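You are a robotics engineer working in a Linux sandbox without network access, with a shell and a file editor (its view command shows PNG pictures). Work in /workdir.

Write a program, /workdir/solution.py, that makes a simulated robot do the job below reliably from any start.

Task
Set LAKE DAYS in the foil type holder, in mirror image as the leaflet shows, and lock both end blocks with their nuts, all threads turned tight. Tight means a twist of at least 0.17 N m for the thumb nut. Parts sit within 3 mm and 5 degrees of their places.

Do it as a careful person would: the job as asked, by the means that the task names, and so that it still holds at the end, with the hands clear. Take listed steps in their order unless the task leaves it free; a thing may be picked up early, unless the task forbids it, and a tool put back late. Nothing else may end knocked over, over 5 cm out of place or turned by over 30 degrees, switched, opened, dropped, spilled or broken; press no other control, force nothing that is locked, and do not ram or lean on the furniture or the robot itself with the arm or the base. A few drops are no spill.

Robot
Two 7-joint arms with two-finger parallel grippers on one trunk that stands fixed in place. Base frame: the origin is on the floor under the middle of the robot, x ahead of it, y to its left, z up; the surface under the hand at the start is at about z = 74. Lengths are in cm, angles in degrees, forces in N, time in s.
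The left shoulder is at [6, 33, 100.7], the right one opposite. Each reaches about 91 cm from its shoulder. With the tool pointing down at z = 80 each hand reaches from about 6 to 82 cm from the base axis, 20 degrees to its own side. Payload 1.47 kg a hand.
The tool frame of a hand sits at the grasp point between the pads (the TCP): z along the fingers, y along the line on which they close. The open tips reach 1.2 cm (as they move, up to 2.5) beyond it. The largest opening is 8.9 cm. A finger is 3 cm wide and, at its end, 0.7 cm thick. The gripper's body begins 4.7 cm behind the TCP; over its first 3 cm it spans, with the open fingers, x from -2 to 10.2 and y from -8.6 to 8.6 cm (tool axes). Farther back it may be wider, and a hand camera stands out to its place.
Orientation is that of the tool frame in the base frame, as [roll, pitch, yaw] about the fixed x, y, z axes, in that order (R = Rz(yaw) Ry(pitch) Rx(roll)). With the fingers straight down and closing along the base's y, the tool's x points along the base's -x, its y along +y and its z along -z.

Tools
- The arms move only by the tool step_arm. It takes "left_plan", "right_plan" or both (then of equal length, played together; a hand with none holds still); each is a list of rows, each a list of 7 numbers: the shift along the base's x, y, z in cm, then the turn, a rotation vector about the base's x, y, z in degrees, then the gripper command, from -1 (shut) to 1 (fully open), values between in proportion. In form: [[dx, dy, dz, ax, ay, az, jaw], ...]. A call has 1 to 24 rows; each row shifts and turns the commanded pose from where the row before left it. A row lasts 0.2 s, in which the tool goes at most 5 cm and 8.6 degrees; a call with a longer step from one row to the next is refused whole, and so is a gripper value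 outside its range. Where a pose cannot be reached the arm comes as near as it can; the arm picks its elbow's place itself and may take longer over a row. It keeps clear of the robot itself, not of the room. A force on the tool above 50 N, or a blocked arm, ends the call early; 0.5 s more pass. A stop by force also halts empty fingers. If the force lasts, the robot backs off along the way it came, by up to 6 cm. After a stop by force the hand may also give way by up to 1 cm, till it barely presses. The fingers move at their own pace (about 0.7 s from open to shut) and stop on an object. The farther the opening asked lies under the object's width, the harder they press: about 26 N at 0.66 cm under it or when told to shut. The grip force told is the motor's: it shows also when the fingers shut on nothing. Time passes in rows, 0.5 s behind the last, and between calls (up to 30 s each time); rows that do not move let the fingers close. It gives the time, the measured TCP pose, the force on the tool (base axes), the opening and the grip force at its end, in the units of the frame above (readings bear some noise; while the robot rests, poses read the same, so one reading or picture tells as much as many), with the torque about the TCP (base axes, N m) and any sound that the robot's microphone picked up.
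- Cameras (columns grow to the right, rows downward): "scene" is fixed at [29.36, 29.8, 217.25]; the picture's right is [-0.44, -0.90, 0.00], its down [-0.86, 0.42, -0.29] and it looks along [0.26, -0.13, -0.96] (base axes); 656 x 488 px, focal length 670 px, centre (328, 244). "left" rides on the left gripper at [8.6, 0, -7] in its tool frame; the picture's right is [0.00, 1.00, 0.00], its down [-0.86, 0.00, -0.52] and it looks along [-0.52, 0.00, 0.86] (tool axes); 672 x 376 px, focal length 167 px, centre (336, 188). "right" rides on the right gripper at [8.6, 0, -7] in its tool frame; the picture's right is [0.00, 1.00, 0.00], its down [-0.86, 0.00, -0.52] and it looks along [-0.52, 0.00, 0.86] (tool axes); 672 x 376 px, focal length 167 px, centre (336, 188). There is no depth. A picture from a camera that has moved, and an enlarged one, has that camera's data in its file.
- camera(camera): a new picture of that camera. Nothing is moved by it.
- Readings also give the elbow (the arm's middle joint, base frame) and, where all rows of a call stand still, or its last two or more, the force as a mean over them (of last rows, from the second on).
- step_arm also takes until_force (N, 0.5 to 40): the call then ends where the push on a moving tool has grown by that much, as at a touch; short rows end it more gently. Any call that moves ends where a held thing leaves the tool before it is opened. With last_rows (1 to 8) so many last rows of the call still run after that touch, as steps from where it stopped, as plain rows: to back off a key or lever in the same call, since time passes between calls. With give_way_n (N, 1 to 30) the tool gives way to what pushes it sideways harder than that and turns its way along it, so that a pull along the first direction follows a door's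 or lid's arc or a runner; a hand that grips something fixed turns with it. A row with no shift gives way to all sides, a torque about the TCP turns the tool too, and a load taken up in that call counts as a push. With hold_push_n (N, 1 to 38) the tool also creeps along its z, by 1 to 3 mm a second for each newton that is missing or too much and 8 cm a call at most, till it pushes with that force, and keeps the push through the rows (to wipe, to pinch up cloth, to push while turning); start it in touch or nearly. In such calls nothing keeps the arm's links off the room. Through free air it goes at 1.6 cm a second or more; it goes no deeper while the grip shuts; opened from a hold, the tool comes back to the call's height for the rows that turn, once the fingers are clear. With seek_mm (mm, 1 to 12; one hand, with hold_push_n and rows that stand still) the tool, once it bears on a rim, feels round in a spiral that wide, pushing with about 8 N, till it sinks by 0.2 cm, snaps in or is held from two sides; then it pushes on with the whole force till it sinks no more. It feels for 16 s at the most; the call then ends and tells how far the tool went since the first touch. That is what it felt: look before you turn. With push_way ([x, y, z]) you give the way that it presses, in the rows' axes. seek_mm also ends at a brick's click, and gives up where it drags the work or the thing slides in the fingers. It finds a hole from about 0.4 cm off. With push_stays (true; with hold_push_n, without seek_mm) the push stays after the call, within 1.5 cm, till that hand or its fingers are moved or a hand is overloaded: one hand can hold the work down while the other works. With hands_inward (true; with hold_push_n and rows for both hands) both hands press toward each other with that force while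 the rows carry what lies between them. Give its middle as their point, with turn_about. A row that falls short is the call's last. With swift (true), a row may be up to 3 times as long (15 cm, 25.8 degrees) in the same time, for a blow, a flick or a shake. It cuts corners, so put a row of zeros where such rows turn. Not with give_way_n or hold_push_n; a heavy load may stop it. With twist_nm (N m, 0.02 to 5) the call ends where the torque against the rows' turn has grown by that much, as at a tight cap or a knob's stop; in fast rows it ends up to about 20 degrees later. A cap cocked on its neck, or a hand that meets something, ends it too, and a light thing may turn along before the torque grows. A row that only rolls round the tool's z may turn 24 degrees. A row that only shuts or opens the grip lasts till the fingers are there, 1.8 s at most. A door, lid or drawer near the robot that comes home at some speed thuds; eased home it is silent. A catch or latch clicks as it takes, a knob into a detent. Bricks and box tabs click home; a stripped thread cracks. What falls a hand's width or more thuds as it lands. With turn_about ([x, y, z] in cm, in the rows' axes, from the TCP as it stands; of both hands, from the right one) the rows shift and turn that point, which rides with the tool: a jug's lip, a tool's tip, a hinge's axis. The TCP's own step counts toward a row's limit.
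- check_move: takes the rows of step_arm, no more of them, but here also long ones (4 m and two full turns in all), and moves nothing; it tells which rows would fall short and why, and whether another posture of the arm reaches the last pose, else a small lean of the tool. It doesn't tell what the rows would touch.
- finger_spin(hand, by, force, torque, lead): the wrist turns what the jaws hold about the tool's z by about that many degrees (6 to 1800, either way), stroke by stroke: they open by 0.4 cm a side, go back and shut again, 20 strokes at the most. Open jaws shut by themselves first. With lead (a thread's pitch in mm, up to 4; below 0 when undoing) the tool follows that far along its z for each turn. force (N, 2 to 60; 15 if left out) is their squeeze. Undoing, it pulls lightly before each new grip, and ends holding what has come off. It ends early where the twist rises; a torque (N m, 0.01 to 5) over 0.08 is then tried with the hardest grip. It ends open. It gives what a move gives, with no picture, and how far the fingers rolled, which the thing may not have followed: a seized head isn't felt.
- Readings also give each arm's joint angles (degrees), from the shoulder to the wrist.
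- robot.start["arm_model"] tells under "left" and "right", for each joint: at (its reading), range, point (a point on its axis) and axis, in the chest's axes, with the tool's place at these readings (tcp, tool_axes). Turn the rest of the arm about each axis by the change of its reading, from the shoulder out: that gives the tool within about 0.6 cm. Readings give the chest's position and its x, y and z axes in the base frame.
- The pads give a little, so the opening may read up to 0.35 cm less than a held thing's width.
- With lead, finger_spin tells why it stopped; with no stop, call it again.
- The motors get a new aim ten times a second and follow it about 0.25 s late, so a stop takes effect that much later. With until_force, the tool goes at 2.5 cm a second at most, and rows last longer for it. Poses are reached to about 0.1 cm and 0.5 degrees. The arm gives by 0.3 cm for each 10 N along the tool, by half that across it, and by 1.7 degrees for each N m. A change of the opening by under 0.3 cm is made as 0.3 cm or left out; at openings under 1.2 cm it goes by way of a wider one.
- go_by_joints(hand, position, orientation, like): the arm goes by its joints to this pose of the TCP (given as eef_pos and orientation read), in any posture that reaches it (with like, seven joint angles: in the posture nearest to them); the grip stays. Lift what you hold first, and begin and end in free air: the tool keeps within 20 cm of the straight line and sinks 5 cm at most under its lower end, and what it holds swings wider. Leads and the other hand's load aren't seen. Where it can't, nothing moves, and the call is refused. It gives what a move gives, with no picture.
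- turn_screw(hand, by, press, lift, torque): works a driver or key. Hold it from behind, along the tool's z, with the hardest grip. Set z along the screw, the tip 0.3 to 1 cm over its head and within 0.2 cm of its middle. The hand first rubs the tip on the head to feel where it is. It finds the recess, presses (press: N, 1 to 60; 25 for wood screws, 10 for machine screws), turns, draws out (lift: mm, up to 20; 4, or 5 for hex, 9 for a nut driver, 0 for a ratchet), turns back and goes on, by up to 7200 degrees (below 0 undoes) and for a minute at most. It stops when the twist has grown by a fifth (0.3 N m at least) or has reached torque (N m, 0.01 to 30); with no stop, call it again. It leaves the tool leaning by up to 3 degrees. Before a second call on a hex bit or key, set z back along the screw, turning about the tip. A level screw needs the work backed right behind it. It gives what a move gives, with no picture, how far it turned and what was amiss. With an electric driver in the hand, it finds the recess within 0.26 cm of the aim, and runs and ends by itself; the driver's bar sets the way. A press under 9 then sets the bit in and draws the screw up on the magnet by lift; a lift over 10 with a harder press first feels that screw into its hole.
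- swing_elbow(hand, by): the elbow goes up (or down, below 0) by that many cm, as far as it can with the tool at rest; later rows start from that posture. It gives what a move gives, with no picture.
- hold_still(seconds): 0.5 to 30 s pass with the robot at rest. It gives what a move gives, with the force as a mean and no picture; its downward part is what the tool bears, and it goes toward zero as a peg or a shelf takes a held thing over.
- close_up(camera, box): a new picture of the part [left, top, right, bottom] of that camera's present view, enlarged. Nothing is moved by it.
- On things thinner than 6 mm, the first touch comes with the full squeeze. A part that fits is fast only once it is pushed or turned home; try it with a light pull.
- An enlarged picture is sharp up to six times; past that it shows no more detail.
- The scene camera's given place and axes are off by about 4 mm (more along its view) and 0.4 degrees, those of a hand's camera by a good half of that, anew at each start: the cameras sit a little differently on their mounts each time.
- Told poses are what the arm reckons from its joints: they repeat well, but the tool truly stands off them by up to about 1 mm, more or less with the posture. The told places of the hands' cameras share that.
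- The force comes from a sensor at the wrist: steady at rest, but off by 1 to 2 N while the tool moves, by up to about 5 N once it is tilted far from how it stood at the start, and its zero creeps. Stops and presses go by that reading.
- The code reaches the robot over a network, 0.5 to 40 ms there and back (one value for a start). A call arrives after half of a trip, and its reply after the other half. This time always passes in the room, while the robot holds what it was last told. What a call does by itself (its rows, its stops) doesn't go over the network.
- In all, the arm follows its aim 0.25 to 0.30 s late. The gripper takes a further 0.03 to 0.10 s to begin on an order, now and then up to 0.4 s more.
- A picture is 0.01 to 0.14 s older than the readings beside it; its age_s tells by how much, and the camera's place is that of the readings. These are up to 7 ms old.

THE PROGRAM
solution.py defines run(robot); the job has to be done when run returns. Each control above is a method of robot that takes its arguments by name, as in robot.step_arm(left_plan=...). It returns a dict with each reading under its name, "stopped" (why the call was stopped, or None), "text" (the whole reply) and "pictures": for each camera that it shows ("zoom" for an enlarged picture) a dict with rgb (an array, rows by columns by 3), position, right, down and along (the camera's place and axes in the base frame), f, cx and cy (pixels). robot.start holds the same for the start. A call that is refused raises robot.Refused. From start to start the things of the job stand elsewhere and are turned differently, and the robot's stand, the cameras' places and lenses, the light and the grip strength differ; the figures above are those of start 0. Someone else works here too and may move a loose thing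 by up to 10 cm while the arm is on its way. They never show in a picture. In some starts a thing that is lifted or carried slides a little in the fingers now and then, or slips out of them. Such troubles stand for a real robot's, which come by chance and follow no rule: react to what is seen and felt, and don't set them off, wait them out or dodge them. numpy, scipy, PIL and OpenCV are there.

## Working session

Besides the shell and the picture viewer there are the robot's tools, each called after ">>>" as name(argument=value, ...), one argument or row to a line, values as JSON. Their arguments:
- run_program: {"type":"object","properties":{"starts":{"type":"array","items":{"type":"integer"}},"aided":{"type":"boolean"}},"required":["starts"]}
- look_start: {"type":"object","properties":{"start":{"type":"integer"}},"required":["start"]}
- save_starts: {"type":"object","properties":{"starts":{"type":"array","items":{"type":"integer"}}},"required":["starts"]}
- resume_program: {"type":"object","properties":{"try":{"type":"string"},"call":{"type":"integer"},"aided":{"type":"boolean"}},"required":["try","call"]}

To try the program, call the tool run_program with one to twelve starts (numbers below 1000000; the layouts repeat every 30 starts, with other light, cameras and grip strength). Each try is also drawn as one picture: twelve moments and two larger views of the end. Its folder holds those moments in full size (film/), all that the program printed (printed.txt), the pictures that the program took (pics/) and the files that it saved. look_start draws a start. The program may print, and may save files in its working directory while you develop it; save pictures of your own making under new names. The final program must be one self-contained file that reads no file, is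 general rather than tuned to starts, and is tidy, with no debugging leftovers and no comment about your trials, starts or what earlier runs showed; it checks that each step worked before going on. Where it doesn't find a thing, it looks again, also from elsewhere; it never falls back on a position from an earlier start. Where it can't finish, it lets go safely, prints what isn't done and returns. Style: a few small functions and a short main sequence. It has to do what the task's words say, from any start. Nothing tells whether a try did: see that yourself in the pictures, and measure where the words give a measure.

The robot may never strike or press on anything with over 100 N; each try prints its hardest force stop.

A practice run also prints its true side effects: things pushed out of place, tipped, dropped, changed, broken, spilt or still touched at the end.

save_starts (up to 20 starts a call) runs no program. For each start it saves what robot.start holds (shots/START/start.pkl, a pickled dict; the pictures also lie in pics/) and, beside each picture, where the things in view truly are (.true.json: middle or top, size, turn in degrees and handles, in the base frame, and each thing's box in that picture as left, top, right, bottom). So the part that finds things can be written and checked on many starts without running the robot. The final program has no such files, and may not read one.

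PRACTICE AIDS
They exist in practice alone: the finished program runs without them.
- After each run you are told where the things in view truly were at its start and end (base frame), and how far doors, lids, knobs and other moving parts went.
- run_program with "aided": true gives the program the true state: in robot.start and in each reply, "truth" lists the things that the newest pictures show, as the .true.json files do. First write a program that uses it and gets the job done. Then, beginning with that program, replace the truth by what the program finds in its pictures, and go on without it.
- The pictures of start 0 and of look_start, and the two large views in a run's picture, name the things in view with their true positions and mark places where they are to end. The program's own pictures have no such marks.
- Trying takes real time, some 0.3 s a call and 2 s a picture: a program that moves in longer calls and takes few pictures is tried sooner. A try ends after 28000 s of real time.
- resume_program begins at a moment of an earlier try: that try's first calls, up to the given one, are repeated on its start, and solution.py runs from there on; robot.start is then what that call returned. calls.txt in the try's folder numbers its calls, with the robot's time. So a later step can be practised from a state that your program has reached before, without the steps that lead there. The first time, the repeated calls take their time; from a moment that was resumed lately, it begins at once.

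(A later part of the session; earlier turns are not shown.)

```bash
cd /workdir && cat src/f_shapes.py src/g_stock.py
```

```text
# ---------------------------------------------------------------- telling the pieces apart

LOOSE = (0.4, 0.4, 0.4, 12, 12, 12)


def glyph_loops(letter):
    return [np.array([point.split(',') for point in loop.split()], float) / 100 for loop in GLYPHS[letter].split('|')]


def glyph_edges(letter):
    edges = []
    for number, loop in enumerate(glyph_loops(letter)):
        way = np.sign(cv2.contourArea(loop.astype(np.float32), oriented=True)) * (-1 if number else 1)
        for start, end in zip(loop, np.roll(loop, -1, 0)):
            inward = way * np.cross(UP, unit(np.r_[end - start, 0]))
            edges.append(edge(np.r_[start, GLYPH_TOP], np.r_[end, GLYPH_TOP], (UP, UP), UP, inward))
            edges.append(edge(np.r_[start, TYPE_FACE], np.r_[end, TYPE_FACE], (-inward, -inward), UP, inward))
    return edges


def box_edges(low, high):
    edges = []
    for (i, j, k), a, b in product(((0, 1, 2), (1, 2, 0), (2, 0, 1)), (-1, 1), (-1, 1)):
        ends = np.array([low, high], float)
        ends[:, j], ends[:, k] = (low, high)[a > 0][j], (low, high)[b > 0][k]
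        edges.append(edge(*ends, (a * np.eye(3)[j], b * np.eye(3)[k])))
    return edges


def ring(count):
    """The sides of a polygon round the unit circle: their starts, ends and outward normals."""
    points = toward(np.linspace(0, 360, count + 1), 0)
    return zip(points, points[1:], unit(points[:-1] + points[1:]))


def hole_edges(middle, face, radius):
    """The rim of a countersunk hole and the dark bore under it."""
    return [edge(centre + size * a, centre + size * b, (face, face), face, out * is_dark) for a, b, out in ring(16)
            for centre, size, is_dark in ((middle, radius, False), (middle - 0.09 * face, radius - 0.115, True))]


def knurl_edges():
    return [edge(1.2 * out - 0.5 * UP, 1.2 * out + 0.5 * UP, (out, out), out) for _, _, out in ring(16)]


def body_edges(kind):
    half = np.array(SIZES[kind]) / 2
    edges = [] if kind == 'nut' else box_edges(-half, np.r_[half[:2], TYPE_FACE] if kind in GLYPHS else half)
    for face in (UP, -UP):
        if kind == 'block':
            edges += hole_edges(half * face + (HOLE_X, 0, 0), face, 0.47)
        if kind == 'nut':
            edges += [edge(half * face + 1.2 * a, half * face + 1.2 * b, (face, out)) for a, b, out in ring(36)]
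            edges += hole_edges(half * face, face, 0.41)
    return edges


def piece_edges(kind):
    return body_edges(kind) + (glyph_edges(kind) if kind in GLYPHS else [])


@lru_cache(maxsize=None)
def piece_outline(kind):
    return Outline(piece_edges(kind))


@lru_cache(maxsize=None)
def glyph_picture(letter, blur):
    picture = np.zeros((401, 401), np.uint8)
    cv2.fillPoly(picture, [np.rint(loop * 100 + 200).astype(np.int32) for loop in glyph_loops(letter)], 255)
    return cv2.GaussianBlur(picture.astype(np.float32) / 255, (0, 0), blur * 100)


def face_pattern(letter, points, blur):
    """The brightness that the type's face has at these points of it, and which of them lie on it."""
    cells = np.clip(np.rint(points * 100).astype(int) + 200, 0, 400)
    on_face = (abs(points[..., :2]) < np.array(SIZES[letter][:2]) / 2 - 0.07).all(-1)
    return glyph_picture(letter, blur)[cells[..., 1], cells[..., 0]], on_face


@lru_cache(maxsize=None)
def glyph_bank():
    """Every letter at every heading, as zero-mean patterns of unit length, with their masks."""
    labels = list(product(GLYPHS, range(0, 360, 12)))
    points = grid(steps(1.35, 0.15), steps(1.35, 0.15), [0])
    patterns, masks = map(np.array, zip(*[face_pattern(letter, points @ turn('z', angle)[:3, :3], 0.1)
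                                          for letter, angle in labels]))
    patterns = unit((patterns - (patterns * masks).sum(1, keepdims=True) / masks.sum(1, keepdims=True)) * masks)
    return labels, patterns.T.astype(np.float32), masks.T.astype(np.float32)


def search_glyphs(view, centre):
    """Rough guesses at an upright letter near the centre, best first."""
    labels, patterns, masks = glyph_bank()
    across, offsets = steps(2.7, 0.075), grid(steps(1.35, 0.15), steps(1.35, 0.15), [0])
    patch = view.sample(view.project(centre + grid(across, across, [GLYPH_TOP])))[:, :2].mean(1)
    patch = cv2.GaussianBlur(patch.reshape(len(across), -1), (0, 0), 1.0)[::2, ::2]
    windows = np.lib.stride_tricks.sliding_window_view(patch - patch.mean(), (19, 19)).reshape(-1, 19 * 19)
    spread = (windows * windows) @ masks - (windows @ masks) ** 2 / masks.sum(0)
    fits = windows @ patterns / np.sqrt(spread.clip(0) + 16 * masks.sum(0))
    return [Piece(labels[k][0], moved(turn('z', labels[k][1]), centre + offsets[fits[:, k].argmax()]), fits[:, k].max())
            for k in np.argsort(-fits.max(0))[:2]]


def glyph_match(views, letter, pose):
    """How well the views that face it show this letter at this pose, as a correlation."""
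    points = grid(steps(1.2, 0.05), steps(1.2, 0.05), [GLYPH_TOP])
    total = weights = 0.0
    for view in views:
        sight = unit(view.eye - pose[:3, 3]) @ pose[:3, :3]
        if sight[2] > 0.3:
            pattern, on_face = face_pattern(letter, points, 0.04)
            wall = face_pattern(letter, points - (GLYPH_TOP - TYPE_FACE) * sight / sight[2], 0.04)[0]
            world = apply(pose, points)
            shown = on_face & view.shows(world)
            if shown.sum() > 0.6 * on_face.sum():
                seen = view.sample(view.project(world[shown]))[:, :2].mean(1)
                models = np.array([np.maximum(pattern, shade * wall)[shown] for shade in (0.2, 0.55, 0.9)])
                fit = (unit(models - models.mean(1, keepdims=True)) @ unit(seen - seen.mean())).max()
                weight = (sight[2] / view.pixel_size(pose[:3, 3])) ** 2
                total, weights = total + weight * fit, weights + weight
    return total / weights if weights else 0.0


def fit_piece(views, kind, pose, freedom=LOOSE, radii=(0.3, 0.2, 0.12, 0.07), axes=np.eye(4)):
    """The piece fitted to the views from this pose on."""
    outlines = [piece_outline(kind)] * len(views)
    pose = track(views, outlines, pose, freedom, radii, axes)
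    return Piece(kind, pose, support(views, outlines, pose), glyph_match(views, kind, pose) if kind in GLYPHS else 0.0)


def best_of(pieces):
    return max(pieces, key=lambda piece: piece.clear + piece.match)


def right_way_round(views, piece):
    """The piece or its half turn, whichever fits better, where the two look much alike."""
    if piece.kind not in ('S', 'block'):
        return piece
    return best_of([piece, fit_piece(views, piece.kind, piece.pose @ turn('z', 180), radii=(0.12, 0.07))])


def find_letter(views, centre):
    """The upright or leaning letter that the views show best near the centre."""
    guesses = [(guess, view) for view in views for guess in search_glyphs(view, centre)]
    pieces = []
    for guess, view in sorted(guesses, key=lambda pair: -pair[0].clear)[:4]:
        outlines = [piece_outline(guess.kind)] * len(views)
        pose = track([view], outlines, guess.pose, LOOSE, (0.25, 0.15, 0.1))
        pose = search_edges(views, outlines, [pose], steps(1.5, 0.1)[:, None] * unit(view.eye - pose[:3, 3]), 0.08)[0]
        pieces.append(right_way_round(views, fit_piece(views, guess.kind, pose)))
        if pieces[-1].match > 0.94:
            break
    return best_of(pieces)


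def read_letter(views, body):
    """The letter that the views show best on any face of this body."""
    starts = body.pose @ frame(Rotation.create_group('O').as_matrix())
    starts = starts[np.max([starts[:, :3, 2] @ unit(view.eye - body.place) for view in views], 0) > 0.4]
    pieces = []
    for letter in GLYPHS:
        outlines = [Outline(glyph_edges(letter), spacing=0.3)] * len(views)
        poses = search_edges(views, outlines, starts, grid(*[steps(0.24, 0.12)] * 3), 0.06)
        pieces += [fit_piece(views, letter, pose, radii=(0.2, 0.12, 0.07)) for pose in poses[:2]]
    return right_way_round(views, best_of(pieces))


def directions(widest, step):
    """Directions spread evenly round the vertical, up to this angle from it."""
    rings = [toward(np.linspace(0, 360, max(1, int(360 * np.sin(np.radians(angle)) / step)), endpoint=False), 90 - angle)
             for angle in np.arange(0, widest + 1, step)]
    return np.vstack(rings)


def lying_ways(kind, may_lean):
    """The orientations in which a piece may be met, up to its body's symmetry."""
    if kind == 'nut':
        return tipped_to(directions(90, 15))
    faces = np.array([np.eye(4), turn('x', 90)] + ([] if kind == 'block' else [turn('y', 90)]))
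    flat = (turn('z', np.arange(0, 360 if kind == 'block' else 180, 15))[:, None] @ faces).reshape(-1, 4, 4)
    return (tipped_to(directions(40 if may_lean else 0, 20))[:, None] @ flat).reshape(-1, 4, 4)


def find_body(views, bench, centre, kind, may_lean=False):
    """The best fit of this kind's body to the views' edges near the centre."""
    floor = bench.height(centre + grid((-1, 1), (-1, 1), [0]))
    heights = np.arange(floor.min() + 0.6, max(floor.max(), centre[2] - 1.1) + 1.5, 0.25) - centre[2]
    reach = 1.6 if kind == 'block' else 0.8
    outlines = [Outline(body_edges(kind) + (knurl_edges() if kind == 'nut' else []), spacing=0.3)] * len(views)
    starts = search_edges(views, outlines, moved(lying_ways(kind, may_lean), centre),
                          grid(steps(reach, 0.2), steps(reach, 0.2), heights), 0.13)
    outlines = [Outline(body_edges(kind))] * len(views)
    poses = [track(views, outlines, start, LOOSE) for start in starts[:3]]
    return best_of(Piece(kind, pose, support(views, outlines, pose)) for pose in poses)


def lies_flat(piece):
    upright = abs(piece.pose[2, :3])
    return (upright[2] if piece.kind == 'nut' else upright.max()) > np.cos(np.radians(6))


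def settled(views, bench, piece):
    """The piece, laid exactly flat and on the surface under it if it nearly is."""
    if not lies_flat(piece):
        return piece
    axis = abs(piece.pose[2, :3]).argmax()
    up = piece.pose[:3, axis] * np.sign(piece.pose[2, axis])
    pose = frame((inv(tipped_to(up)) @ piece.pose)[:3, :3], piece.place)
    resting = bench.height(piece.place) + SIZES[piece.kind][axis] / 2
    if abs(resting - pose[2, 3]) < 0.3:
        pose[2, 3] = resting
    return fit_piece(views, piece.kind, pose, (0.2, 0.2, 0, 0, 0, 5), (0.15, 0.07))


def recognise(views, bench, centre):
    """The piece that these close views show near the centre; its kind is 'unknown' if they leave a doubt."""
    letter = find_letter(views, centre)
    if letter.match > 0.86 and letter.clear > 0.6:
        return settled(views, bench, letter)
    bodies = [find_body(views, bench, centre, kind) for kind in ('nut', 'space', 'block', *'LSKA')]
    if len(views) == 4 and best_of(bodies).clear < 0.6:
        bodies += [find_body(views, bench, centre, kind, may_lean=True) for kind in ('space', 'block', *'LK')]
    body = best_of(bodies)
    if body.clear > 0.6 and body.kind in GLYPHS:
        letter = read_letter(views, body)
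        if letter.match > 0.78 and letter.clear > 0.65:
            return settled(views, bench, letter)
    elif body.clear > max(0.6, 0.06 + max(other.clear for other in bodies if other.kind != body.kind)):
        return settled(views, bench, right_way_round(views, body))
    return Piece('unknown', body.pose, body.clear)


# ---------------------------------------------------------------- keeping track of the pieces

def job_steps():
    """The pieces in the leaflet's order, each with its pose in the holder's frame."""
    def end(pose):
        return [('block', pose @ shift(STUD_X - HOLE_X, 0, 0.5)), ('nut', pose @ shift(STUD_X, 0, 1.65))]

    types, right_face = [], 8.87
    for kind in ROW:
        width, _, height = SIZES[kind]
        types.append((kind, shift(right_face - width / 2, 0, height / 2)))
        right_face -= width + 0.02
    return end(np.eye(4)) + types + end(turn('z', 180))


STEPS = job_steps()
SIDE_VIEWS = toward(np.array([180, 90, 270, 0, 135, 225, 45, 315]), 45)


def missing(bench):
    """The kinds of which the job needs more than are known."""
    return Counter(kind for kind, _ in STEPS) - Counter(piece.kind for piece in bench.others())


def on_plate(bench, piece):
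    return inside(HOLDER[0], bench.local(piece.place), 0.5)


def covers(piece, point):
    beyond = abs(apply(inv(piece.pose), np.r_[point[:2], piece.place[2]][None])[0]) - np.array(SIZES[piece.kind]) / 2
    return piece.kind != 'unknown' and np.linalg.norm(beyond.clip(0)) < 0.6


def inspect(arms, bench, centre):
    """Look at a place from above and from its sides till it is plain what lies there, and note that piece."""
    arm = nearest_arm(arms, bench, centre)
    views, piece = [], None
    for direction in [UP, *SIDE_VIEWS]:
        view = look_at(arm, bench, centre + corners((5.5, 5.5, 3.0)), direction)
        if view is not None:
            views.append(view.behind(other for other in bench.others() if other.kind != 'unknown'))
        if view is not None and len(views) > 1:
            piece = recognise(views, bench, centre)
            if piece.kind != 'unknown' or piece.clear < 0.4 or len(views) == 6:
                break
    if piece is not None and piece.clear > 0.4 and not any(covers(other, piece.place) for other in bench.others()):
        bench.loose.append(piece)


def take_stock(arms, bench, views):
    """Make a new list of the loose pieces from pictures of the whole bench, with a closer look where needed."""
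    earlier = [piece for piece in bench.loose if piece.kind != 'unknown']
    bench.loose = [piece for piece in earlier if on_plate(bench, piece)]
    doubtful = []
    for centre, strength in find_blobs(views, bench):
        if any(covers(piece, centre) for piece in bench.others()):
            continue
        above = sorted((view for view in views if view.frames(centre + corners((2.5, 2.5, 2))).all()),
                       key=lambda view: -unit(view.eye - centre)[2])[:3]
        letter = find_letter(above, centre) if len(above) > 1 else None
        same = [piece for piece in earlier if covers(piece, centre)]
        if letter and letter.match > 0.88 and not any(covers(piece, letter.place) for piece in bench.others()):
            bench.loose.append(settled(above, bench, letter))
        elif same and strength > 0.6:
            bench.loose.append(same[0])
        else:
            doubtful.append((centre, strength))
    for centre, strength in doubtful:
        if (strength > 0.7 or missing(bench)) and not any(covers(piece, centre) for piece in bench.others()):
            inspect(arms, bench, centre)


def survey_bench(arms, bench):
    return [view for arm in arms for view in survey(call_up(arm, arms, bench), bench)]


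def get_bearings(robot, arms):
    """Find the holder, learn how the hands' cameras sit and find the loose pieces."""
    pictures = robot.start['pictures']
    rough, _ = locate_holder([View(pictures['scene'])] + [View(pictures[arm.side], np.eye(4), arm.gap) for arm in arms])
    bench = Bench(rough)
    views = []
    for arm in arms:
        park(arm, bench)
    for arm in arms:
        calibrate(call_up(arm, arms, bench), bench)
        views += survey(arm, bench)
    for _ in range(3):
        bench.holder, clear = fit_holder(views, bench.holder)
        if clear > 0.5:
            take_stock(arms, bench, views)
            return bench
        bench.holder, _ = locate_holder(views + [View(robot.camera(camera='scene')['pictures']['scene'])])
        views = survey_bench(arms, bench)
    raise Trouble('the holder is not to be seen')


def check_row(arm, bench):
    """Look at the holder from above. Pieces from the first misplaced one on count as loose again."""
    view = look_at(arm, bench, bench.world(corners((29.5, 7.5, 2.6)) + 1.3 * UP), leeway=16)
    if view is None:
        raise Trouble('the holder is out of sight')
    holder = track([view.behind(bench.others())], [Outline(plate_edges(), 0.25)], bench.holder, (0.3, 0.3, 0.3, 0, 0, 0.5))
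    drift = holder @ inv(bench.holder)
    row, bench.row = bench.row, []
    is_good = True
    for piece, (kind, goal) in zip(row, STEPS):
        others = [Piece(other.kind, drift @ other.pose) for other in row if other is not piece]
        seen = fit_piece([view.behind(others)], kind, drift @ piece.pose, (0.3, 0.2, 0, 0, 0, 0 if kind == 'nut' else 3))
        seen.pose = inv(drift) @ seen.pose
        is_there = seen.match > 0.8 if kind in GLYPHS else seen.clear > 0.35
        is_good = is_good and is_there and distance(seen.pose, bench.holder @ goal) < (0.3 if kind == 'nut' else 0.2)
        note('row', kind, bench.local(seen.place) - goal[:3, 3], heading(inv(bench.holder @ goal) @ seen.pose), seen.clear, seen.match)
        if is_there:
            (bench.row if is_good else bench.loose).append(seen)
    return is_good
```

```bash
cd /workdir && cat src/h_plan.py src/i_act.py src/z_main.py
```

```text
# ---------------------------------------------------------------- choosing grasps

SIDE_PLAY = 0.4
SQUEEZE = 0.7
MOVE_COST = 6.0


def held_width(kind, tool):
    """The opening at which the fingers meet a piece, given the tool's pose in the piece's frame."""
    return float(SIZES[kind][abs(tool[:3, 1]).argmax()])


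def pad_share(kind, tool, offsets):
    """The share of the gripped face that lies under the pad, for each lateral offset and depth of the fingertips."""
    half = np.minimum(np.array(SIZES[kind]) / 2, (0.5, 0.5, 1.0) if kind == 'nut' else 2.0)
    half[abs(tool[:3, 1]).argmax()] = 0
    x, _, z = (grid(*[steps(extent, 0.1) for extent in half]) @ tool[:3, :3]).T
    across, along = abs(x - offsets[:, :1]) - (FINGER_HALF_WIDTH - 0.5), z - (offsets[:, 2:] - 0.5)
    return (np.hypot(across.clip(0), along.clip(0)) < 0.5).mean(1)


@lru_cache(maxsize=None)
def grasps(kind):
    """Tool poses in a piece's frame, by turn and by offset, and how weak the hold of each is."""
    sides = np.concatenate([turn('z', (0, 90, 180, 270)), turn('x', (90, -90))])
    turns = (sides[:, None] @ turn('y', np.arange(0, 360, 7.5)) @ TOOL_DOWN).reshape(-1, 4, 4)
    offsets = grid(steps(1.4, 0.2), [0], np.arange(-0.4, 1.0, 0.15))
    tools = np.array([tool @ shift(*(offsets - tip_reach(held_width(kind, tool)) * UP).T) for tool in turns])
    shares = np.array([pad_share(kind, tool, offsets) for tool in turns])
    on_letter = (kind in GLYPHS) * abs(turns[:, 2:3, 1])
    return tools, np.where(shares > 0.22, 1 / np.maximum(shares, 0.22) + 0.3 * abs(offsets[:, 0]) + 4 * on_letter, np.inf)


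def symmetries(kind):
    """The turns that leave a piece as it was."""
    about_z = {'nut': range(0, 180, 15), 'space': (0, 180)}.get(kind, (0,))
    return (turn('z', about_z)[:, None] @ turn('x', (0,) if kind in GLYPHS else (0, 180))).reshape(-1, 4, 4)


def grasp_costs(arms, bench, piece, poses, steepest):
    """The cost of each grasp, by arm, pose of the piece, turn and offset; infinite where it can't be made."""
    tools, _ = grasps(piece.kind)
    relief = bench.relief(without=piece)
    middles = poses[:, None] @ tools[:, tools.shape[1] // 2 + 4]
    strains = np.array([np.maximum(arm.strain(middles, 1.5), arm.strain(moved(middles, 7 * UP), 0.7)) for arm in arms])
    able = np.isfinite(strains).any(0) & (lean(middles) < steepest) & (abs(middles[..., 2, 1]) < 0.5)
    costs = np.full((len(arms), len(poses)) + tools.shape[:2], np.inf, np.float32)
    for n, k in zip(*np.nonzero(able)):
        width = held_width(piece.kind, tools[k, 0])
        if bench.clearance(apply(middles[n, k], hand_points(width + 2 * SIDE_PLAY)), relief) > 1.3:
            room = bench.clearance(apply(poses[n] @ tools[k], finger_points(width, width + 2 * SIDE_PLAY)), relief)
            cost = (lean(middles[n, k]) / (steepest / 2)) ** 2 + 8 * middles[n, k, 2, 1] ** 2 + 0.15 / room.clip(0.01)
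            costs[:, n, k] = strains[:, n, k, None] + np.where(room > 0.16, cost, np.inf)
    return costs


def free_spots(bench, piece=None):
    """Places on the bare table, between the robot and the mat, with room round them."""
    relief = bench.relief(without=piece, margin=6.0)
    table = bench.holder[2, 3] + TABLE_Z
    spots = []
    for y, x in product((0, -12, 12, -24, 24), (42, 39, 36, 33)):
        spot = np.array([x, y, table])
        if abs(bench.height(spot, relief) - table) < 0.1 and not any(y == other[1] for other in spots):
            spots.append(spot)
    return np.array(spots[:3])


def resting_poses(bench, piece):
    """Poses in which the piece can be let go on the table; a nut or space also settles from a tilt."""
    about_x, about_y = {'nut': ((0,), (22.5, -22.5, 90)), 'block': ((0, 90, -90), ()),
                        'space': ((0, 90), (15, -15, 90))}.get(piece.kind, ((0, 90, -90), (90, -90)))
    faces = spin([(angle, 0, 0) for angle in about_x] + [(0, angle, 0) for angle in about_y])
    faces = moved(faces, (abs(faces[:, 2, :3]) @ SIZES[piece.kind])[:, None] * UP / 2)
    turned = (turn('z', np.arange(0, 360, 30))[:, None] @ faces).reshape(-1, 4, 4)
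    return moved(turned, free_spots(bench, piece).reshape(-1, 1, 3)).reshape(-1, 4, 4)


def plan_move(arms, bench, piece, goal):
    """The next move of a piece on its way to the goal, or just out of the way if that is None.

    Returns the arm, the tool's pose in the piece's frame, the piece's pose before and after, and whether that is the goal.
    """
    tools, weakness = grasps(piece.kind)
    starts = piece.pose @ symmetries(piece.kind)
    picks = grasp_costs(arms, bench, piece, starts, 62)
    ends, puts = np.zeros((0, 4, 4)), picks[:, :0]
    if goal is not None:
        ends = goal @ symmetries(piece.kind)
        puts = grasp_costs(arms, bench, piece, ends, 20)
        puts[:, :, abs(tools[:, 0, 1, 1]) < 0.5] = np.inf
    goals = len(ends)
    if not goals or np.isinf(picks.min(1) + weakness + puts.min(1)).all():
        rests = resting_poses(bench, piece)
        takes = grasp_costs(arms, bench, piece, rests, 62)
        takes += 2 * (abs(rests[:, 2, :3]).max(1) < 0.99)[:, None, None]
        onward = np.full(len(rests), np.inf if goals else 0.0)
        for _ in range(3):
            holding = np.concatenate([puts, takes + onward[:, None, None]], 1).min(1, keepdims=True, initial=np.inf)
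            onward = np.minimum(onward, MOVE_COST + (takes + holding + weakness).min((0, 2, 3)))
        ends, puts = np.concatenate([ends, rests]), np.concatenate([puts, takes + onward[:, None, None]], 1)
    totals = picks.min(1) + weakness + puts.min(1, initial=np.inf)
    if np.isinf(totals).all():
        raise Trouble(f'no grasp is free for {name_of(piece.kind)}')
    a, k, m = np.unravel_index(totals.argmin(), totals.shape)
    end = puts[a, :, k, m].argmin()
    return arms[a], tools[k, m], starts[picks[a, :, k, m].argmin()], ends[end], end < goals


# ---------------------------------------------------------------- handling the pieces

HOVER = 4.5
NUT_ON_STUD = 2.27
NUT_TORQUE = 0.25


def carry(arm, bench, goal, opening=None):
    if not arm.travel(bench, goal, opening):
        raise Trouble(f'the {arm.side} hand was stopped on its way: {arm.reading["stopped"] or FELL_SHORT}')
    check_grip(arm)


def check_grip(arm):
    """Make sure that the fingers still stand on the piece that they are meant to hold."""
    if arm.held and not -0.45 < arm.gap - held_width(arm.held.kind, inv(arm.held.pose)) < 0.25:
        raise Trouble(f'{name_of(arm.held.kind)} is not in the fingers as it should be')


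def lower(arm, target, beyond=0.3, force=4.0):
    """Go down to the target, and a little beyond, till something is touched. Returns the height left over it."""
    near = moved(target, 0.3 * UP)
    arm.play(line(arm.aim, near, 0.45) + line(near, moved(target, -beyond * UP), 0.1), until_force=force)
    note('  lower', arm.pose[:3, 3] - target[:3, 3], arm.force, arm.gap, bool(arm.reading['stopped']))
    arm.aim = arm.pose
    return arm.pose[2, 3] - target[2, 3]


def way_out(tool):
    """The way up that keeps between the fingers."""
    return unit(UP - tool[2, 1] * tool[:3, 1])


def release(arm):
    """Open the fingers a little and draw them up and away."""
    arm.held = None
    arm.set_gap(arm.gap + 2 * SIDE_PLAY)
    arm.go(moved(arm.aim, 3.0 * way_out(arm.aim)), 1.0)


def look_again(arm, bench, piece):
    """The piece as the hand over it sees it now."""
    view = take_view(arm, piece.place + corners((4.5, 4.5, 3.0))).behind(bench.others(piece))
    tilt = 0 if lies_flat(piece) else 5
    seen = fit_piece([view], piece.kind, piece.pose, (0.3, 0.3, 0, tilt, tilt, 6))
    note('  again', piece.kind, seen.place - piece.place, angle_between(seen.pose, piece.pose), seen.clear, seen.match)
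    faces_camera = piece.kind in GLYPHS and dot(unit(view.eye - seen.place), seen.pose[:3, 2]) > 0.6
    if seen.clear < 0.45 or (faces_camera and seen.match < 0.7) or distance(seen.pose, piece.pose) > 0.6:
        bench.loose.remove(piece)
        raise Trouble(f'{name_of(piece.kind)} is not where it was')
    return seen


def pick_up(arm, bench, piece, grasp):
    """Take the piece with the tool at this pose in its frame."""
    width = held_width(piece.kind, grasp)
    tool = piece.pose @ grasp
    carry(arm, bench, moved(tool, HOVER * way_out(tool)), width + 2 * SIDE_PLAY)
    seen = look_again(arm, bench, piece)
    tool = moved(tool, seen.place - piece.place) if piece.kind == 'nut' else seen.pose @ grasp
    bench.loose.remove(piece)
    arm.play(line(arm.aim, moved(tool, 3.0 * way_out(tool)), 1.0) + line(moved(tool, 3.0 * way_out(tool)), tool, 0.4)
             + [tool], until_force=5.0)
    note('  grasp', arm.pose[:3, 3] - tool[:3, 3], arm.force, bool(arm.reading['stopped']))
    if distance(arm.pose, tool) > 0.3:
        raise Trouble(f'the fingers met something on their way down to {name_of(piece.kind)}')
    if arm.reading['stopped']:
        arm.go(moved(arm.pose, 0.15 * UP))
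    arm.set_gap(width - SQUEEZE)
    arm.held = Piece(piece.kind, inv(arm.pose) @ tool @ inv(grasp))
    note('  grip', width, arm.gap, arm.force)
    check_grip(arm)
    arm.go(moved(arm.aim, 3.0 * UP), 1.0)
    check_grip(arm)


def measure_hold(arm):
    """Find from a picture how the held piece sits between the fingers."""
    kind, tool = arm.held.kind, arm.pose
    pose = tool @ arm.held.pose
    view = take_view(arm, pose[:3, 3] + corners((4.5, 4.5, 4.0)))
    starts = moved(spin(steps(30, 5)[:, None] * tool[:3, 1]) @ frame(pose[:3, :3]), pose[:3, 3])
    offsets = grid(steps(1.2, 0.1), [0], steps(1.2, 0.1)) @ tool[:3, :3].T
    found = search_edges([view], [piece_outline(kind)], starts, offsets, 0.06)[:2]
    fits = [fit_piece([view], kind, start, (0.2, 0.05, 0.2, 0, 5, 0), (0.2, 0.12, 0.07), tool) for start in (pose, *found)]
    seen = fits[0] if fits[0].clear + fits[0].match > best_of(fits).clear + best_of(fits).match - 0.03 else best_of(fits)
    change = inv(tool) @ seen.pose
    note('  hold', kind, change[:3, 3] - arm.held.place, rotvec_between(arm.held.pose, change), seen.clear, seen.match, arm.gap)
    if seen.clear < 0.4 or (kind in GLYPHS and seen.pose[2, 2] > 0.7 and seen.match < 0.6):
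        raise Trouble(f'{name_of(kind)} has shifted in the fingers')
    arm.held.pose = change
    return view


def holder_in_view(arm, bench, near):
    """The holder's pose as this hand's camera sees it from where it is."""
    held = [Piece(arm.held.kind, arm.pose @ arm.held.pose)] if arm.held else []
    view = take_view(arm, near + corners((13, 13, 0))).behind(bench.others() + held)
    edges = plate_edges() + [e for piece in bench.row[-3:]
                             for e in placed(piece_edges(piece.kind), inv(bench.holder) @ piece.pose)]
    holder = track([view], [Outline(edges)], bench.holder, (0.2, 0.2, 0.05, 0, 0, 0.4))
    note('  holder', bench.local(holder[:3, 3]), heading(inv(bench.holder) @ holder), support([view], [Outline(edges)], holder))
    return holder


def put_down(arm, bench, pose):
    """Lower the held piece to this pose on the table and let it go. Returns where it was let go."""
    carry(arm, bench, moved(pose, HOVER * UP) @ inv(arm.held.pose))
    measure_hold(arm)
    if lower(arm, pose @ inv(arm.held.pose), beyond=0.8) > 0.8:
        bench.loose.append(Piece('unknown', pose))
        raise Trouble(f'something lies where {name_of(arm.held.kind)} was to be put down')
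    place = apply(arm.pose, arm.held.place[None])[0]
    release(arm)
    return place


def put_in_holder(arm, bench, goal):
    """Lower the held piece to this pose in the holder's frame; a type comes down a little aside and is slid home."""
    kind = arm.held.kind
    aside = shift(x=-0.25) if kind in ROW else np.eye(4)
    over = shift(z=2.2 if kind == 'nut' else 3.2)
    carry(arm, bench, bench.holder @ over @ aside @ goal @ inv(arm.held.pose))
    for attempt in range(3):
        measure_hold(arm)
        holder = holder_in_view(arm, bench, (bench.holder @ goal)[:3, 3])
        grasp = inv(arm.held.pose)
        width = held_width(kind, grasp)
        fingers = apply(bench.holder @ goal @ grasp, finger_points(width, width + 2 * SIDE_PLAY))
        if bench.clearance(fingers, bench.relief(margin=0.0)) < -0.1 or lean(bench.holder @ goal @ grasp) > 28:
            raise Trouble(f'{name_of(kind)} sits too badly in the fingers to be set')
        arm.go(holder @ over @ aside @ goal @ grasp)
        height = lower(arm, holder @ aside @ goal @ grasp, force=4.0 + 2 * attempt)
        check_grip(arm)
        if height < 0.3:
            break
        arm.go(holder @ over @ aside @ goal @ grasp)
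    else:
        raise Trouble(f'{name_of(kind)} does not go down into its place')
    if kind in ROW:
        slide_home(arm, bench, goal)
    release(arm)


def slide_home(arm, bench, goal):
    """Slide the held type along the rails to its place."""
    view = measure_hold(arm)
    holder = holder_in_view(arm, bench, (bench.holder @ goal)[:3, 3])
    eye, place = apply(inv(holder), np.array([view.eye, (arm.pose @ arm.held.pose)[:3, 3]]))
    x = place[0] + (eye - place)[0] * (goal[2, 3] - place[2]) / (eye - place)[2]
    note('  slide', place - goal[:3, 3], goal[0, 3] - x)
    arm.go(moved(arm.aim, np.clip(goal[0, 3] - x, -0.6, 0.6) * holder[:3, 0]), 0.08, until_force=5.0)
    note('  slid', arm.force, bool(arm.reading['stopped']))


def locate_nut(arm, bench, nut, tool):
    """The nut on its stud, measured from two sides, ending with the hand over it as the tool is turned."""
    views = []
    for roll in (70 if arm.posture(tool)[3] < 0 else -70, 0):
        carry(arm, bench, moved(tool, HOVER * UP) @ turn('z', roll), SIZES['nut'][0] + 2 * SIDE_PLAY)
        views.append(take_view(arm, nut.place + corners((4.5, 4.5, 3.0))).behind(bench.others(nut)))
    start = search_edges(views, [piece_outline('nut')] * 2, [nut.pose], grid(steps(0.4, 0.1), steps(0.4, 0.1), steps(0.9, 0.1)), 0.06)
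    seen = fit_piece(views, 'nut', start[0], (0.2, 0.2, 0.2, 0, 0, 0), (0.15, 0.1, 0.07))
    note('  nut', bench.local(seen.place), seen.clear)
    if seen.clear < 0.45:
        bench.loose.remove(nut)
        raise Trouble('the thumb nut is not on its stud')
    return seen.place


def tighten(arms, bench, nut, goal):
    """Turn the nut that sits on its stud down onto the end block, till it is tight."""
    arm = nearest_arm(arms, bench, nut.place)
    gripping = shift(z=tip_reach(SIZES['nut'][0]) - 0.35)
    tools = moved(gripping @ turn('z', steps(180, 10)) @ TOOL_DOWN, nut.place)
    tool = tools[arm.strain(tools, 0.0).argmin()]
    place = locate_nut(arm, bench, nut, tool)
    if lower(arm, moved(tool, place - nut.place), beyond=0.0) > 0.3:
        raise Trouble('the fingers met something on their way down to the thumb nut')
    seat = (bench.holder @ goal)[2, 3]
    for _ in range(3):
        arm.call('finger_spin', by=1440, lead=1.0, torque=NUT_TORQUE)
        note('  spin', arm.reading['stopped'], arm.pose[:3, 3] - tool[:3, 3], arm.force, arm.gap)
        if arm.reading['stopped']:
            break
    is_tight = 'torque asked' in (arm.reading['stopped'] or '')
    arm.opening = arm.gap
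    arm.go(moved(arm.aim, 3.0 * UP), 1.0)
    nut.pose = moved(nut.pose, locate_nut(arm, bench, nut, tool) - nut.place)
    if not is_tight or nut.place[2] > seat + 0.3:
        raise Trouble('the thumb nut is not tight on its end block')
    return arm


def let_go(arm, bench):
    """After a mishap: lay down whatever the hand still holds, and take the hand up."""
    if arm.held and arm.gap > arm.opening + 0.2:
        arm.go(moved(arm.aim, 3.0 * UP), 1.0)
        places = moved(turn('z', steps(180, 15)) @ TOOL_DOWN, free_spots(bench).reshape(-1, 1, 3) + 6 * UP).reshape(-1, 4, 4)
        for place in places[np.argsort(arm.strain(places))[:3]]:
            if arm.travel(bench, moved(place, 3.0 * UP)):
                break
        lower(arm, moved(arm.aim, (bench.height(arm.aim[:3, 3]) + tip_reach(arm.gap) - arm.aim[2, 3]) * UP))
    release(arm)


# ---------------------------------------------------------------- the job

def choose(bench, kind):
    """Of the loose pieces of this kind: one that is on the holder already, else the one farthest to the right."""
    pieces = [piece for piece in bench.loose if piece.kind == kind]
    if not pieces:
        raise Trouble(f'{name_of(kind)} is not to be seen')
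    return max(pieces, key=lambda piece: (on_plate(bench, piece), bench.local(piece.place)[0]))


def move(arms, bench, piece, goal):
    """Move the piece once: into the holder, or to the table for another grasp. Returns the arm that set it, if any."""
    arm, grasp, piece.pose, end, is_goal = plan_move(arms, bench, piece, None if goal is None else bench.holder @ goal)
    note('MOVE', piece.kind, arm.side, is_goal, bench.local(piece.place), lean(piece.pose @ grasp), lean(end @ grasp), arm.reading['clock'])
    pick_up(call_up(arm, arms, bench), bench, piece, grasp)
    if is_goal:
        put_in_holder(arm, bench, inv(bench.holder) @ end)
        return arm
    inspect(arms, bench, put_down(arm, bench, end))
    return None


def advance(arms, bench):
    """Do the next thing that the leaflet's next step needs."""
    kind, goal = STEPS[len(bench.row)]
    piece = choose(bench, kind)
    strays = [other for other in bench.loose if other is not piece and other.kind != 'unknown' and on_plate(bench, other)]
    if strays:
        move(arms, bench, min(strays, key=lambda stray: bench.local(stray.place)[0]), None)
        return
    if kind == 'nut':
        on_stud = moved(goal, (NUT_ON_STUD - goal[2, 3]) * UP)
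        if np.hypot(*(bench.local(piece.place) - goal[:3, 3])[:2]) > 0.4:
            if move(arms, bench, piece, on_stud):
                bench.loose.append(Piece(kind, bench.holder @ on_stud))
            return
        arm = tighten(arms, bench, piece, goal)
        bench.loose.remove(piece)
    else:
        arm = move(arms, bench, piece, goal)
    if arm:
        bench.row.append(Piece(kind, bench.holder @ goal))
        if not check_row(arm, bench):
            raise Trouble('a piece in the holder is out of its place')


def recover(arms, bench):
    """After a mishap, find out anew where everything is."""
    check_row(nearest_arm(arms, bench, bench.holder[:3, 3]), bench)
    take_stock(arms, bench, survey_bench(arms, bench))


def do_job(arms, bench):
    mishaps, is_lost = 0, False
    for _ in range(70):
        if len(bench.row) == len(STEPS) or mishaps > 12:
            return
        try:
            if is_lost:
                recover(arms, bench)
            is_lost = False
            advance(arms, bench)
        except Trouble as trouble:
            print(f'Trying again: {trouble}.')
            mishaps, is_lost = mishaps + 1, True
            for arm in arms:
                if not arm.parked:
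                    let_go(arm, bench)


def run(robot):
    arms = [Arm(robot, side) for side in ('left', 'right')]
    try:
        bench = get_bearings(robot, arms)
    except Trouble as trouble:
        print(f'Nothing is done: {trouble}.')
        return
    note('STOCK', [(piece.kind, round(piece.clear, 2)) for piece in bench.loose], missing(bench))
    do_job(arms, bench)
    for arm in arms:
        park(arm, bench)
    left_over = [name_of(kind) for kind, _ in STEPS[len(bench.row):]]
    print('Not done: ' + ', '.join(left_over) if left_over else 'LAKE DAYS is set and both nuts are tight.')
```

```bash
cd /workdir && cat tmp/dbg.py mk.sh mkres.py dbg.py tmp/t_x.py tools.py; ls runs | tail -8
```

```text
import pickle, time, traceback
LIMIT_STEPS, LIMIT_MISHAPS, LIMIT_REAL = 5, 1, 900
_out = []
_S = {}


def note(*values):
    s = ' '.join(str(np.round(v, 2)) if isinstance(v, (float, np.ndarray, np.floating)) else str(v) for v in values)
    _out.append(f"[{_S['spy'].clock:.0f}s c{_S['spy'].n} p{len(_S['spy'].log)}] " + s)


class Spy:
    def __init__(self, robot):
        self._r = robot; self.start = robot.start; self.log = []; self.clock = 0; self.n = 0; self.calls = []
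    def __getattr__(self, name):
        f = getattr(self._r, name)
        if not callable(f) or name == 'Refused': return f
        def call(**kw):
            r = f(**kw); self.n += 1; self.clock = r.get('clock', self.clock)
            if name == 'close_up':
                arm = [a for a in _S['arms'] if a.side == kw['camera']][0]
                b = _S.get('bench')
                pic = dict(r['pictures']['zoom'])
                pic['rgb'] = cv2.imencode('.jpg', pic['rgb'], [1, 97])[1]
                self.log.append(dict(pic, hand=arm.side, gap=arm.gap, tool=arm.pose, held=arm.held and (arm.held.kind, arm.held.pose.copy()),
                                     bench=b and (b.holder, [(p.kind, p.pose.copy()) for p in b.row], [(p.kind, p.pose.copy()) for p in b.loose])))
            else:
                self.calls.append((self.n, name, {k: v for k, v in r.items() if k not in ('pictures',)}, kw))
                if r.get('stopped') and 'until_force' not in kw or 'out of reach' in r['text']: note('   STOP', name, r.get('stopped') or r['text'][:300])
            return r
        return call


Arm.force = property(lambda self: np.array(self.reading[self.side + '_ft_force']))
RESUME = None


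class Halt(BaseException):
    pass


def run(robot):
    np.set_printoptions(suppress=True, precision=2, linewidth=200)
    t0 = time.time()
    spy = _S['spy'] = Spy(robot)
    states = []
    if RESUME:
        import base64
        st = pickle.loads(base64.b64decode(RESUME))
        spy.start = dict(st['start'], **{k: v for k, v in robot.start.items()}); spy.n = st['n']
    arms = _S['arms'] = [Arm(spy, side) for side in ('left', 'right')]
    g = globals(); adv, go, mishaps = advance, let_go, []
    def advance2(arms, bench):
        if len(bench.row) >= LIMIT_STEPS or time.time() - t0 > LIMIT_REAL or len(mishaps) > LIMIT_MISHAPS: raise Halt()
        states.append(dict(n=spy.n, start={k: spy.start[k] for k in ('arm_model', 'chest position')}, holder=bench.holder.tolist(),
                           row=[(p.kind, p.pose.tolist()) for p in bench.row], loose=[(p.kind, p.pose.tolist()) for p in bench.loose],
                           arms=[dict(mount_error=a.mount_error.tolist(), opening=float(a.opening), parked=bool(a.parked)) for a in arms]))
        note('STATE', len(states) - 1)
        try: adv(arms, bench)
        except Trouble as e:
            mishaps.append(f'{spy.clock:.0f}s {e}'); note('TROUBLE', e); raise
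    g['advance'] = advance2
    bench = None
    try:
        if RESUME:
            bench = _S['bench'] = Bench(np.array(st['holder']))
            bench.row, bench.loose = ([Piece(k, np.array(p)) for k, p in st[key]] for key in ('row', 'loose'))
            for a, d in zip(arms, st['arms']):
                a.mount_error, a.opening, a.parked = np.array(d['mount_error']), d['opening'], d['parked']
        else:
            bench = _S['bench'] = get_bearings(spy, arms)
        note('HOLDER', bench.holder[:3, 3], heading(bench.holder))
        note('STOCK', ' '.join(f'{p.kind}:{p.clear:.2f}' for p in bench.loose), dict(missing(bench)))
        do_job(arms, bench)
    except Halt:
        pass
    except Exception:
        print(traceback.format_exc())
    try:
        for arm in arms: park(arm, bench)
    except Exception:
        print(traceback.format_exc()[-300:])
    open('log.txt', 'w').write('\n'.join(_out) + '\n')
    pickle.dump(dict(log=spy.log, calls=spy.calls, states=states, mounts={a.side: a.mount_error for a in arms}), open('data.pkl', 'wb'))
    print('set', bench and len(bench.row), 'sim', round(spy.clock), 'real', round(time.time() - t0), 'pics', len(spy.log))
#!/bin/bash
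# usage: mk.sh [debug file appended]  -> solution.py
cd /workdir; cat src/*.py $1 > solution.py
cat src/*.py > core.py
python3 -c "import ast;ast.parse(open('solution.py').read())"
# usage: python3 mkres.py RUN_DIR STATE_INDEX [steps mishaps real] -> solution.py that resumes there
import pickle,sys,base64,subprocess
st=pickle.load(open(f'/workdir/runs/{sys.argv[1]}/data.pkl','rb'))['states'][int(sys.argv[2])]
s=open('/workdir/tmp/dbg.py').read()+f"\nRESUME = {base64.b64encode(pickle.dumps(st))!r}\n"
if len(sys.argv)>3: s+="LIMIT_STEPS, LIMIT_MISHAPS, LIMIT_REAL = %s\n"%', '.join(sys.argv[3:6])
open('/workdir/tmp/res.py','w').write(s); subprocess.run(['/workdir/mk.sh','tmp/res.py']); print('call',st['n'],'row',len(st['row']))
from dat import *
def loadrun(name):
    D=pickle.load(open(f'/workdir/runs/{name}/data.pkl','rb'))
    for p in D['log']: p['rgb']=cv2.imdecode(p['rgb'],1)
    return D
def rview(D,k):
    p=D['log'][k-1]; v=View(p,D['mounts'][p['hand']],p['gap']); v.rgb=p['rgb']; v.rec=p; return v
def rbench(D,k):
    h,row,loose=D['log'][k-1]['bench']; b=Bench(h); b.row=[Piece(*x) for x in row]; b.loose=[Piece(*x) for x in loose]; return b
def overlay(v,items,img=None):
    im=(v.rgb if img is None else img).copy()
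    for outline,pose,col in items:
        idx,px,n=edge_probes(v,outline,pose)
        for x,y in px: cv2.circle(im,(int(round(x*8)),int(round(y*8))),8,col,-1,cv2.LINE_AA,3)
    return im
from dbg import *
D=loadrun('013_start5'); ims=[]
for k in (42,43,46,47,56,57,64,65):
    v=rview(D,k); p=v.rec; b=rbench(D,k)
    kind,h=p['held']
    items=[(piece_outline(kind),p['tool']@h,(255,0,0))]
    if k in (43,47,57,65): items+=[(Outline(plate_edges()),b.holder,(0,255,0))]+[(piece_outline(q.kind),q.pose,(0,255,0)) for q in b.row]
    ims.append(overlay(v,items))
montage(ims,2,'tmp/m.png')
from PIL import Image
import sys
def montage(files, cols, out, scale=1.0):
    ims=[Image.open(f).convert('RGB') if isinstance(f,str) else Image.fromarray(f) for f in files]
    w=max(i.width for i in ims); h=max(i.height for i in ims)
    rows=(len(ims)+cols-1)//cols
    W=Image.new('RGB',(w*cols,h*rows))
    for i,im in enumerate(ims): W.paste(im,((i%cols)*w,(i//cols)*h))
    if scale!=1: W=W.resize((int(W.width*scale),int(W.height*scale)),Image.LANCZOS)
    W.save(out)
if __name__=='__main__':
    montage(sys.argv[3:],int(sys.argv[1]),'/workdir/tmp/m.png',float(sys.argv[2]))
011_start8
012_start10
012_start11
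012_start17
012_start5
013_start10
013_start11
013_start5
```

```bash
cd /workdir && mv dbg.py rd.py && sed -i 's/^from dbg import/from rd import/' tmp/t_x.py && cat dat.py && python3 tmp/t_x.py && cat runs/013_start5/log.txt; ls runs/013_start5
```

```text
import sys; sys.path.insert(0,'/workdir')
from core import *
import pickle,glob,time
from tools import montage
np.set_printoptions(suppress=True,precision=2,linewidth=200)
def load(i):
    D=pickle.load(open(sorted(glob.glob(f'/workdir/runs/*_start{i}/data.pkl'))[-1],'rb'))
    return D
def view(D,p):
    v=View(p,D['mounts'][p['hand']],8.88); v.rgb=p['rgb']; v.hand=p['hand']; return v
SETS=(2,10,8,15,17,18,19,22,23,27,3,11)
def kind_of(name):
    return {'word space':'space','end block':'block','thumb nut':'nut'}.get(name) or (name.split()[1].upper() if name.startswith('letter') else None)
def rectify(v,pose,half,res,img=None):
    g=np.arange(-half,half+1e-6,res); X,Y=np.meshgrid(g,-g)
    P=apply(pose,np.c_[X.ravel(),Y.ravel(),0*X.ravel()]).reshape(len(g),len(g),3)
    return v.sample(v.project(P),img)
[141s c78 p40] HOLDER [60.   -6.41 76.8 ] -89.94
[141s c78 p40] STOCK A:0.74 Y:0.73 R:0.73 A:0.71 S:0.74 K:0.73 L:0.74 N:0.75 block:0.71 block:0.76 E:0.49 nut:0.66 space:0.57 nut:0.52 D:0.75 F:0.63 {}
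[141s c78 p40] STATE 0
[141s c78 p40] MOVE block right True [32.06 12.53 -0.03] 0.0 0.0 129.7
[150s c81 p41]   again block [-0.01  0.03  0.  ] 0.12 0.74 0.0
[153s c82 p41]   grasp [-0.07  0.    0.03] [ 0.   0.  -0.2] False
[155s c83 p41]   grip 2.4 2.41 [ 0.  -0.1  2.1]
[159s c86 p42]   hold block [-0.05 -0.11  0.19] [ 0.    0.09 -0.  ] 0.79 0.0 2.41
[159s c87 p43]   holder [0.13 0.09 0.05] -0.16 0.72
[163s c89 p43]   lower [ 0.03 -0.02 -0.02] [0.5 0.  0. ] 2.41 True
[169s c93 p44] row block [-0.02 -0.01 -0.  ] -0.68 0.71 0.0
[169s c93 p44] STATE 1
[169s c93 p44] MOVE nut right True [38.99 -5.53 -0.95] 0.0 0.0 168.9
[173s c95 p45]   again nut [-0.07 -0.03  0.  ] 0.03 0.76 0.0
[176s c96 p45]   grasp [ 0.03 -0.06  0.04] [ 0.4 -0.1 -0.1] False
[178s c97 p45]   grip 2.4 2.31 [ 0.5 -0.1  0.1]
[182s c100 p46]   hold nut [ 0.01  0.03 -0.15] [-0.   -0.52  0.  ] 0.7 0.0 2.31
[182s c101 p47]   holder [0.07 0.02 0.07] -0.06 0.69
[185s c103 p47]   lower [ 0.03 -0.03  0.35] [ 0.2 -0.3 -0.8] 2.31 True
[186s c105 p48]   hold nut [ 0.02  0.03 -0.04] [-0.    0.14  0.  ] 0.7 0.0 2.31
[186s c106 p49]   holder [0.06 0.02 0.07] -0.09 0.7
[190s c108 p49]   lower [0.   0.01 0.09] [ 0.1 -0.8  0.1] 2.31 True
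[192s c110 p49] STATE 2
[199s c114 p51]   nut [12.49  0.    2.45] 0.71
[202s c115 p51]   lower [-0.08 -0.03 -0.13] [ 0.  -0.1 -0.3] 3.12 False
[262s c116 p51]   spin None [-0.03 -0.07 -0.24] [ 0.4 -0.3 -0.2] 3.52
[330s c117 p51]   spin None [ 0.09 -0.07 -0.53] [ 0.  -0.2 -0.4] 3.52
[349s c118 p51]    STOP finger_spin the twist at the wrist rose to the torque asked for
[349s c118 p51]   spin the twist at the wrist rose to the torque asked for [ 0.04 -0.08 -0.46] [-0.1  0.  -0.2] 3.52
[358s c123 p53]   nut [12.49 -0.    1.85] 0.7
[360s c125 p54] row block [ 0.    0.01 -0.  ] -0.07 0.77 0.0
[360s c125 p54] row nut [-0.02 -0.01  0.  ] 0.0 0.76 0.0
[360s c125 p54] STATE 3
[360s c125 p54] MOVE L left True [-33.68  -3.74  -0.  ] 7.5 7.5 146.2
[368s c128 p55]   again L [ 0.06 -0.03  0.  ] 0.63 0.76 0.97
[371s c129 p55]   grasp [ 0.01  0.03 -0.09] [ 0.4 -0.9 -0.7] False
[373s c130 p55]   grip 2.4 2.41 [ 0.3 -0.6 -0.6]
[380s c134 p56]   hold L [-0.27 -0.04  0.21] [ 0.    0.93 -0.  ] 0.75 0.78 2.41
[380s c135 p57]   holder [-0.01  0.02 -0.03] 0.0 0.76
[384s c137 p57]   lower [ 0.01 -0.02 -0.17] [0.3 0.3 0.2] 2.41 False
[384s c138 p58]   hold L [-0.01 -0.01 -0.04] [-0.   -0.68  0.  ] 0.65 0.73 2.41
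[384s c139 p59]   holder [-0.02  0.04 -0.04] -0.04 0.74
[384s c139 p59]   slide [-0.24  0.03 -0.12] 0.15
[386s c140 p59]   slid [ 0.3  0.4 -0.1] False
[393s c144 p60] row block [ 0.    0.01 -0.  ] -0.06 0.9 0.0
[393s c144 p60] row nut [-0.03  0.    0.  ] 0.0 0.74 0.0
[393s c144 p60] row L [0.01 0.04 0.  ] 0.19 0.77 0.99
[393s c144 p60] STATE 4
[393s c144 p60] MOVE A right True [25.19 14.76 -0.4 ] 0.0 0.0 364.6
[402s c147 p61]   again A [ 0.   -0.18  0.  ] 1.15 0.77 0.98
[405s c148 p61]   grasp [-0.05 -0.01  0.  ] [ 0.2 -0.2 -0.3] False
[407s c149 p61]   grip 2.4 2.41 [ 0.4 -0.2 -0.1]
[411s c152 p62]   hold A [ 0.09 -0.06 -0.13] [-0.    0.88 -0.  ] 0.74 0.61 2.41
[411s c153 p63]   holder [0.13 0.06 0.05] -0.25 0.73
[415s c155 p63]   lower [0.06 0.05 0.07] [-0.2 -0.3  0.3] 2.41 True
[415s c156 p64]   hold A [-0.05 -0.04 -0.01] [ 0.   -0.48 -0.  ] 0.73 0.88 2.41
[415s c157 p65]   holder [0.18 0.05 0.08] -0.41 0.69
[415s c157 p65]   slide [-0.3   0.03  0.04] 0.26
[417s c158 p65]   slid [ 0.2  0.2 -0.1] False
[423s c162 p66] row block [ 0.    0.01 -0.  ] 0.06 0.91 0.0
[423s c162 p66] row nut [-0.   -0.01  0.  ] 0.0 0.76 0.0
[423s c162 p66] row L [0.08 0.03 0.  ] 0.55 0.82 0.99
[423s c162 p66] row A [0.06 0.03 0.  ] -0.16 0.78 0.99
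calls.txt
data.pkl
film
film.png
log.txt
pics
printed.txt
solution.py
```

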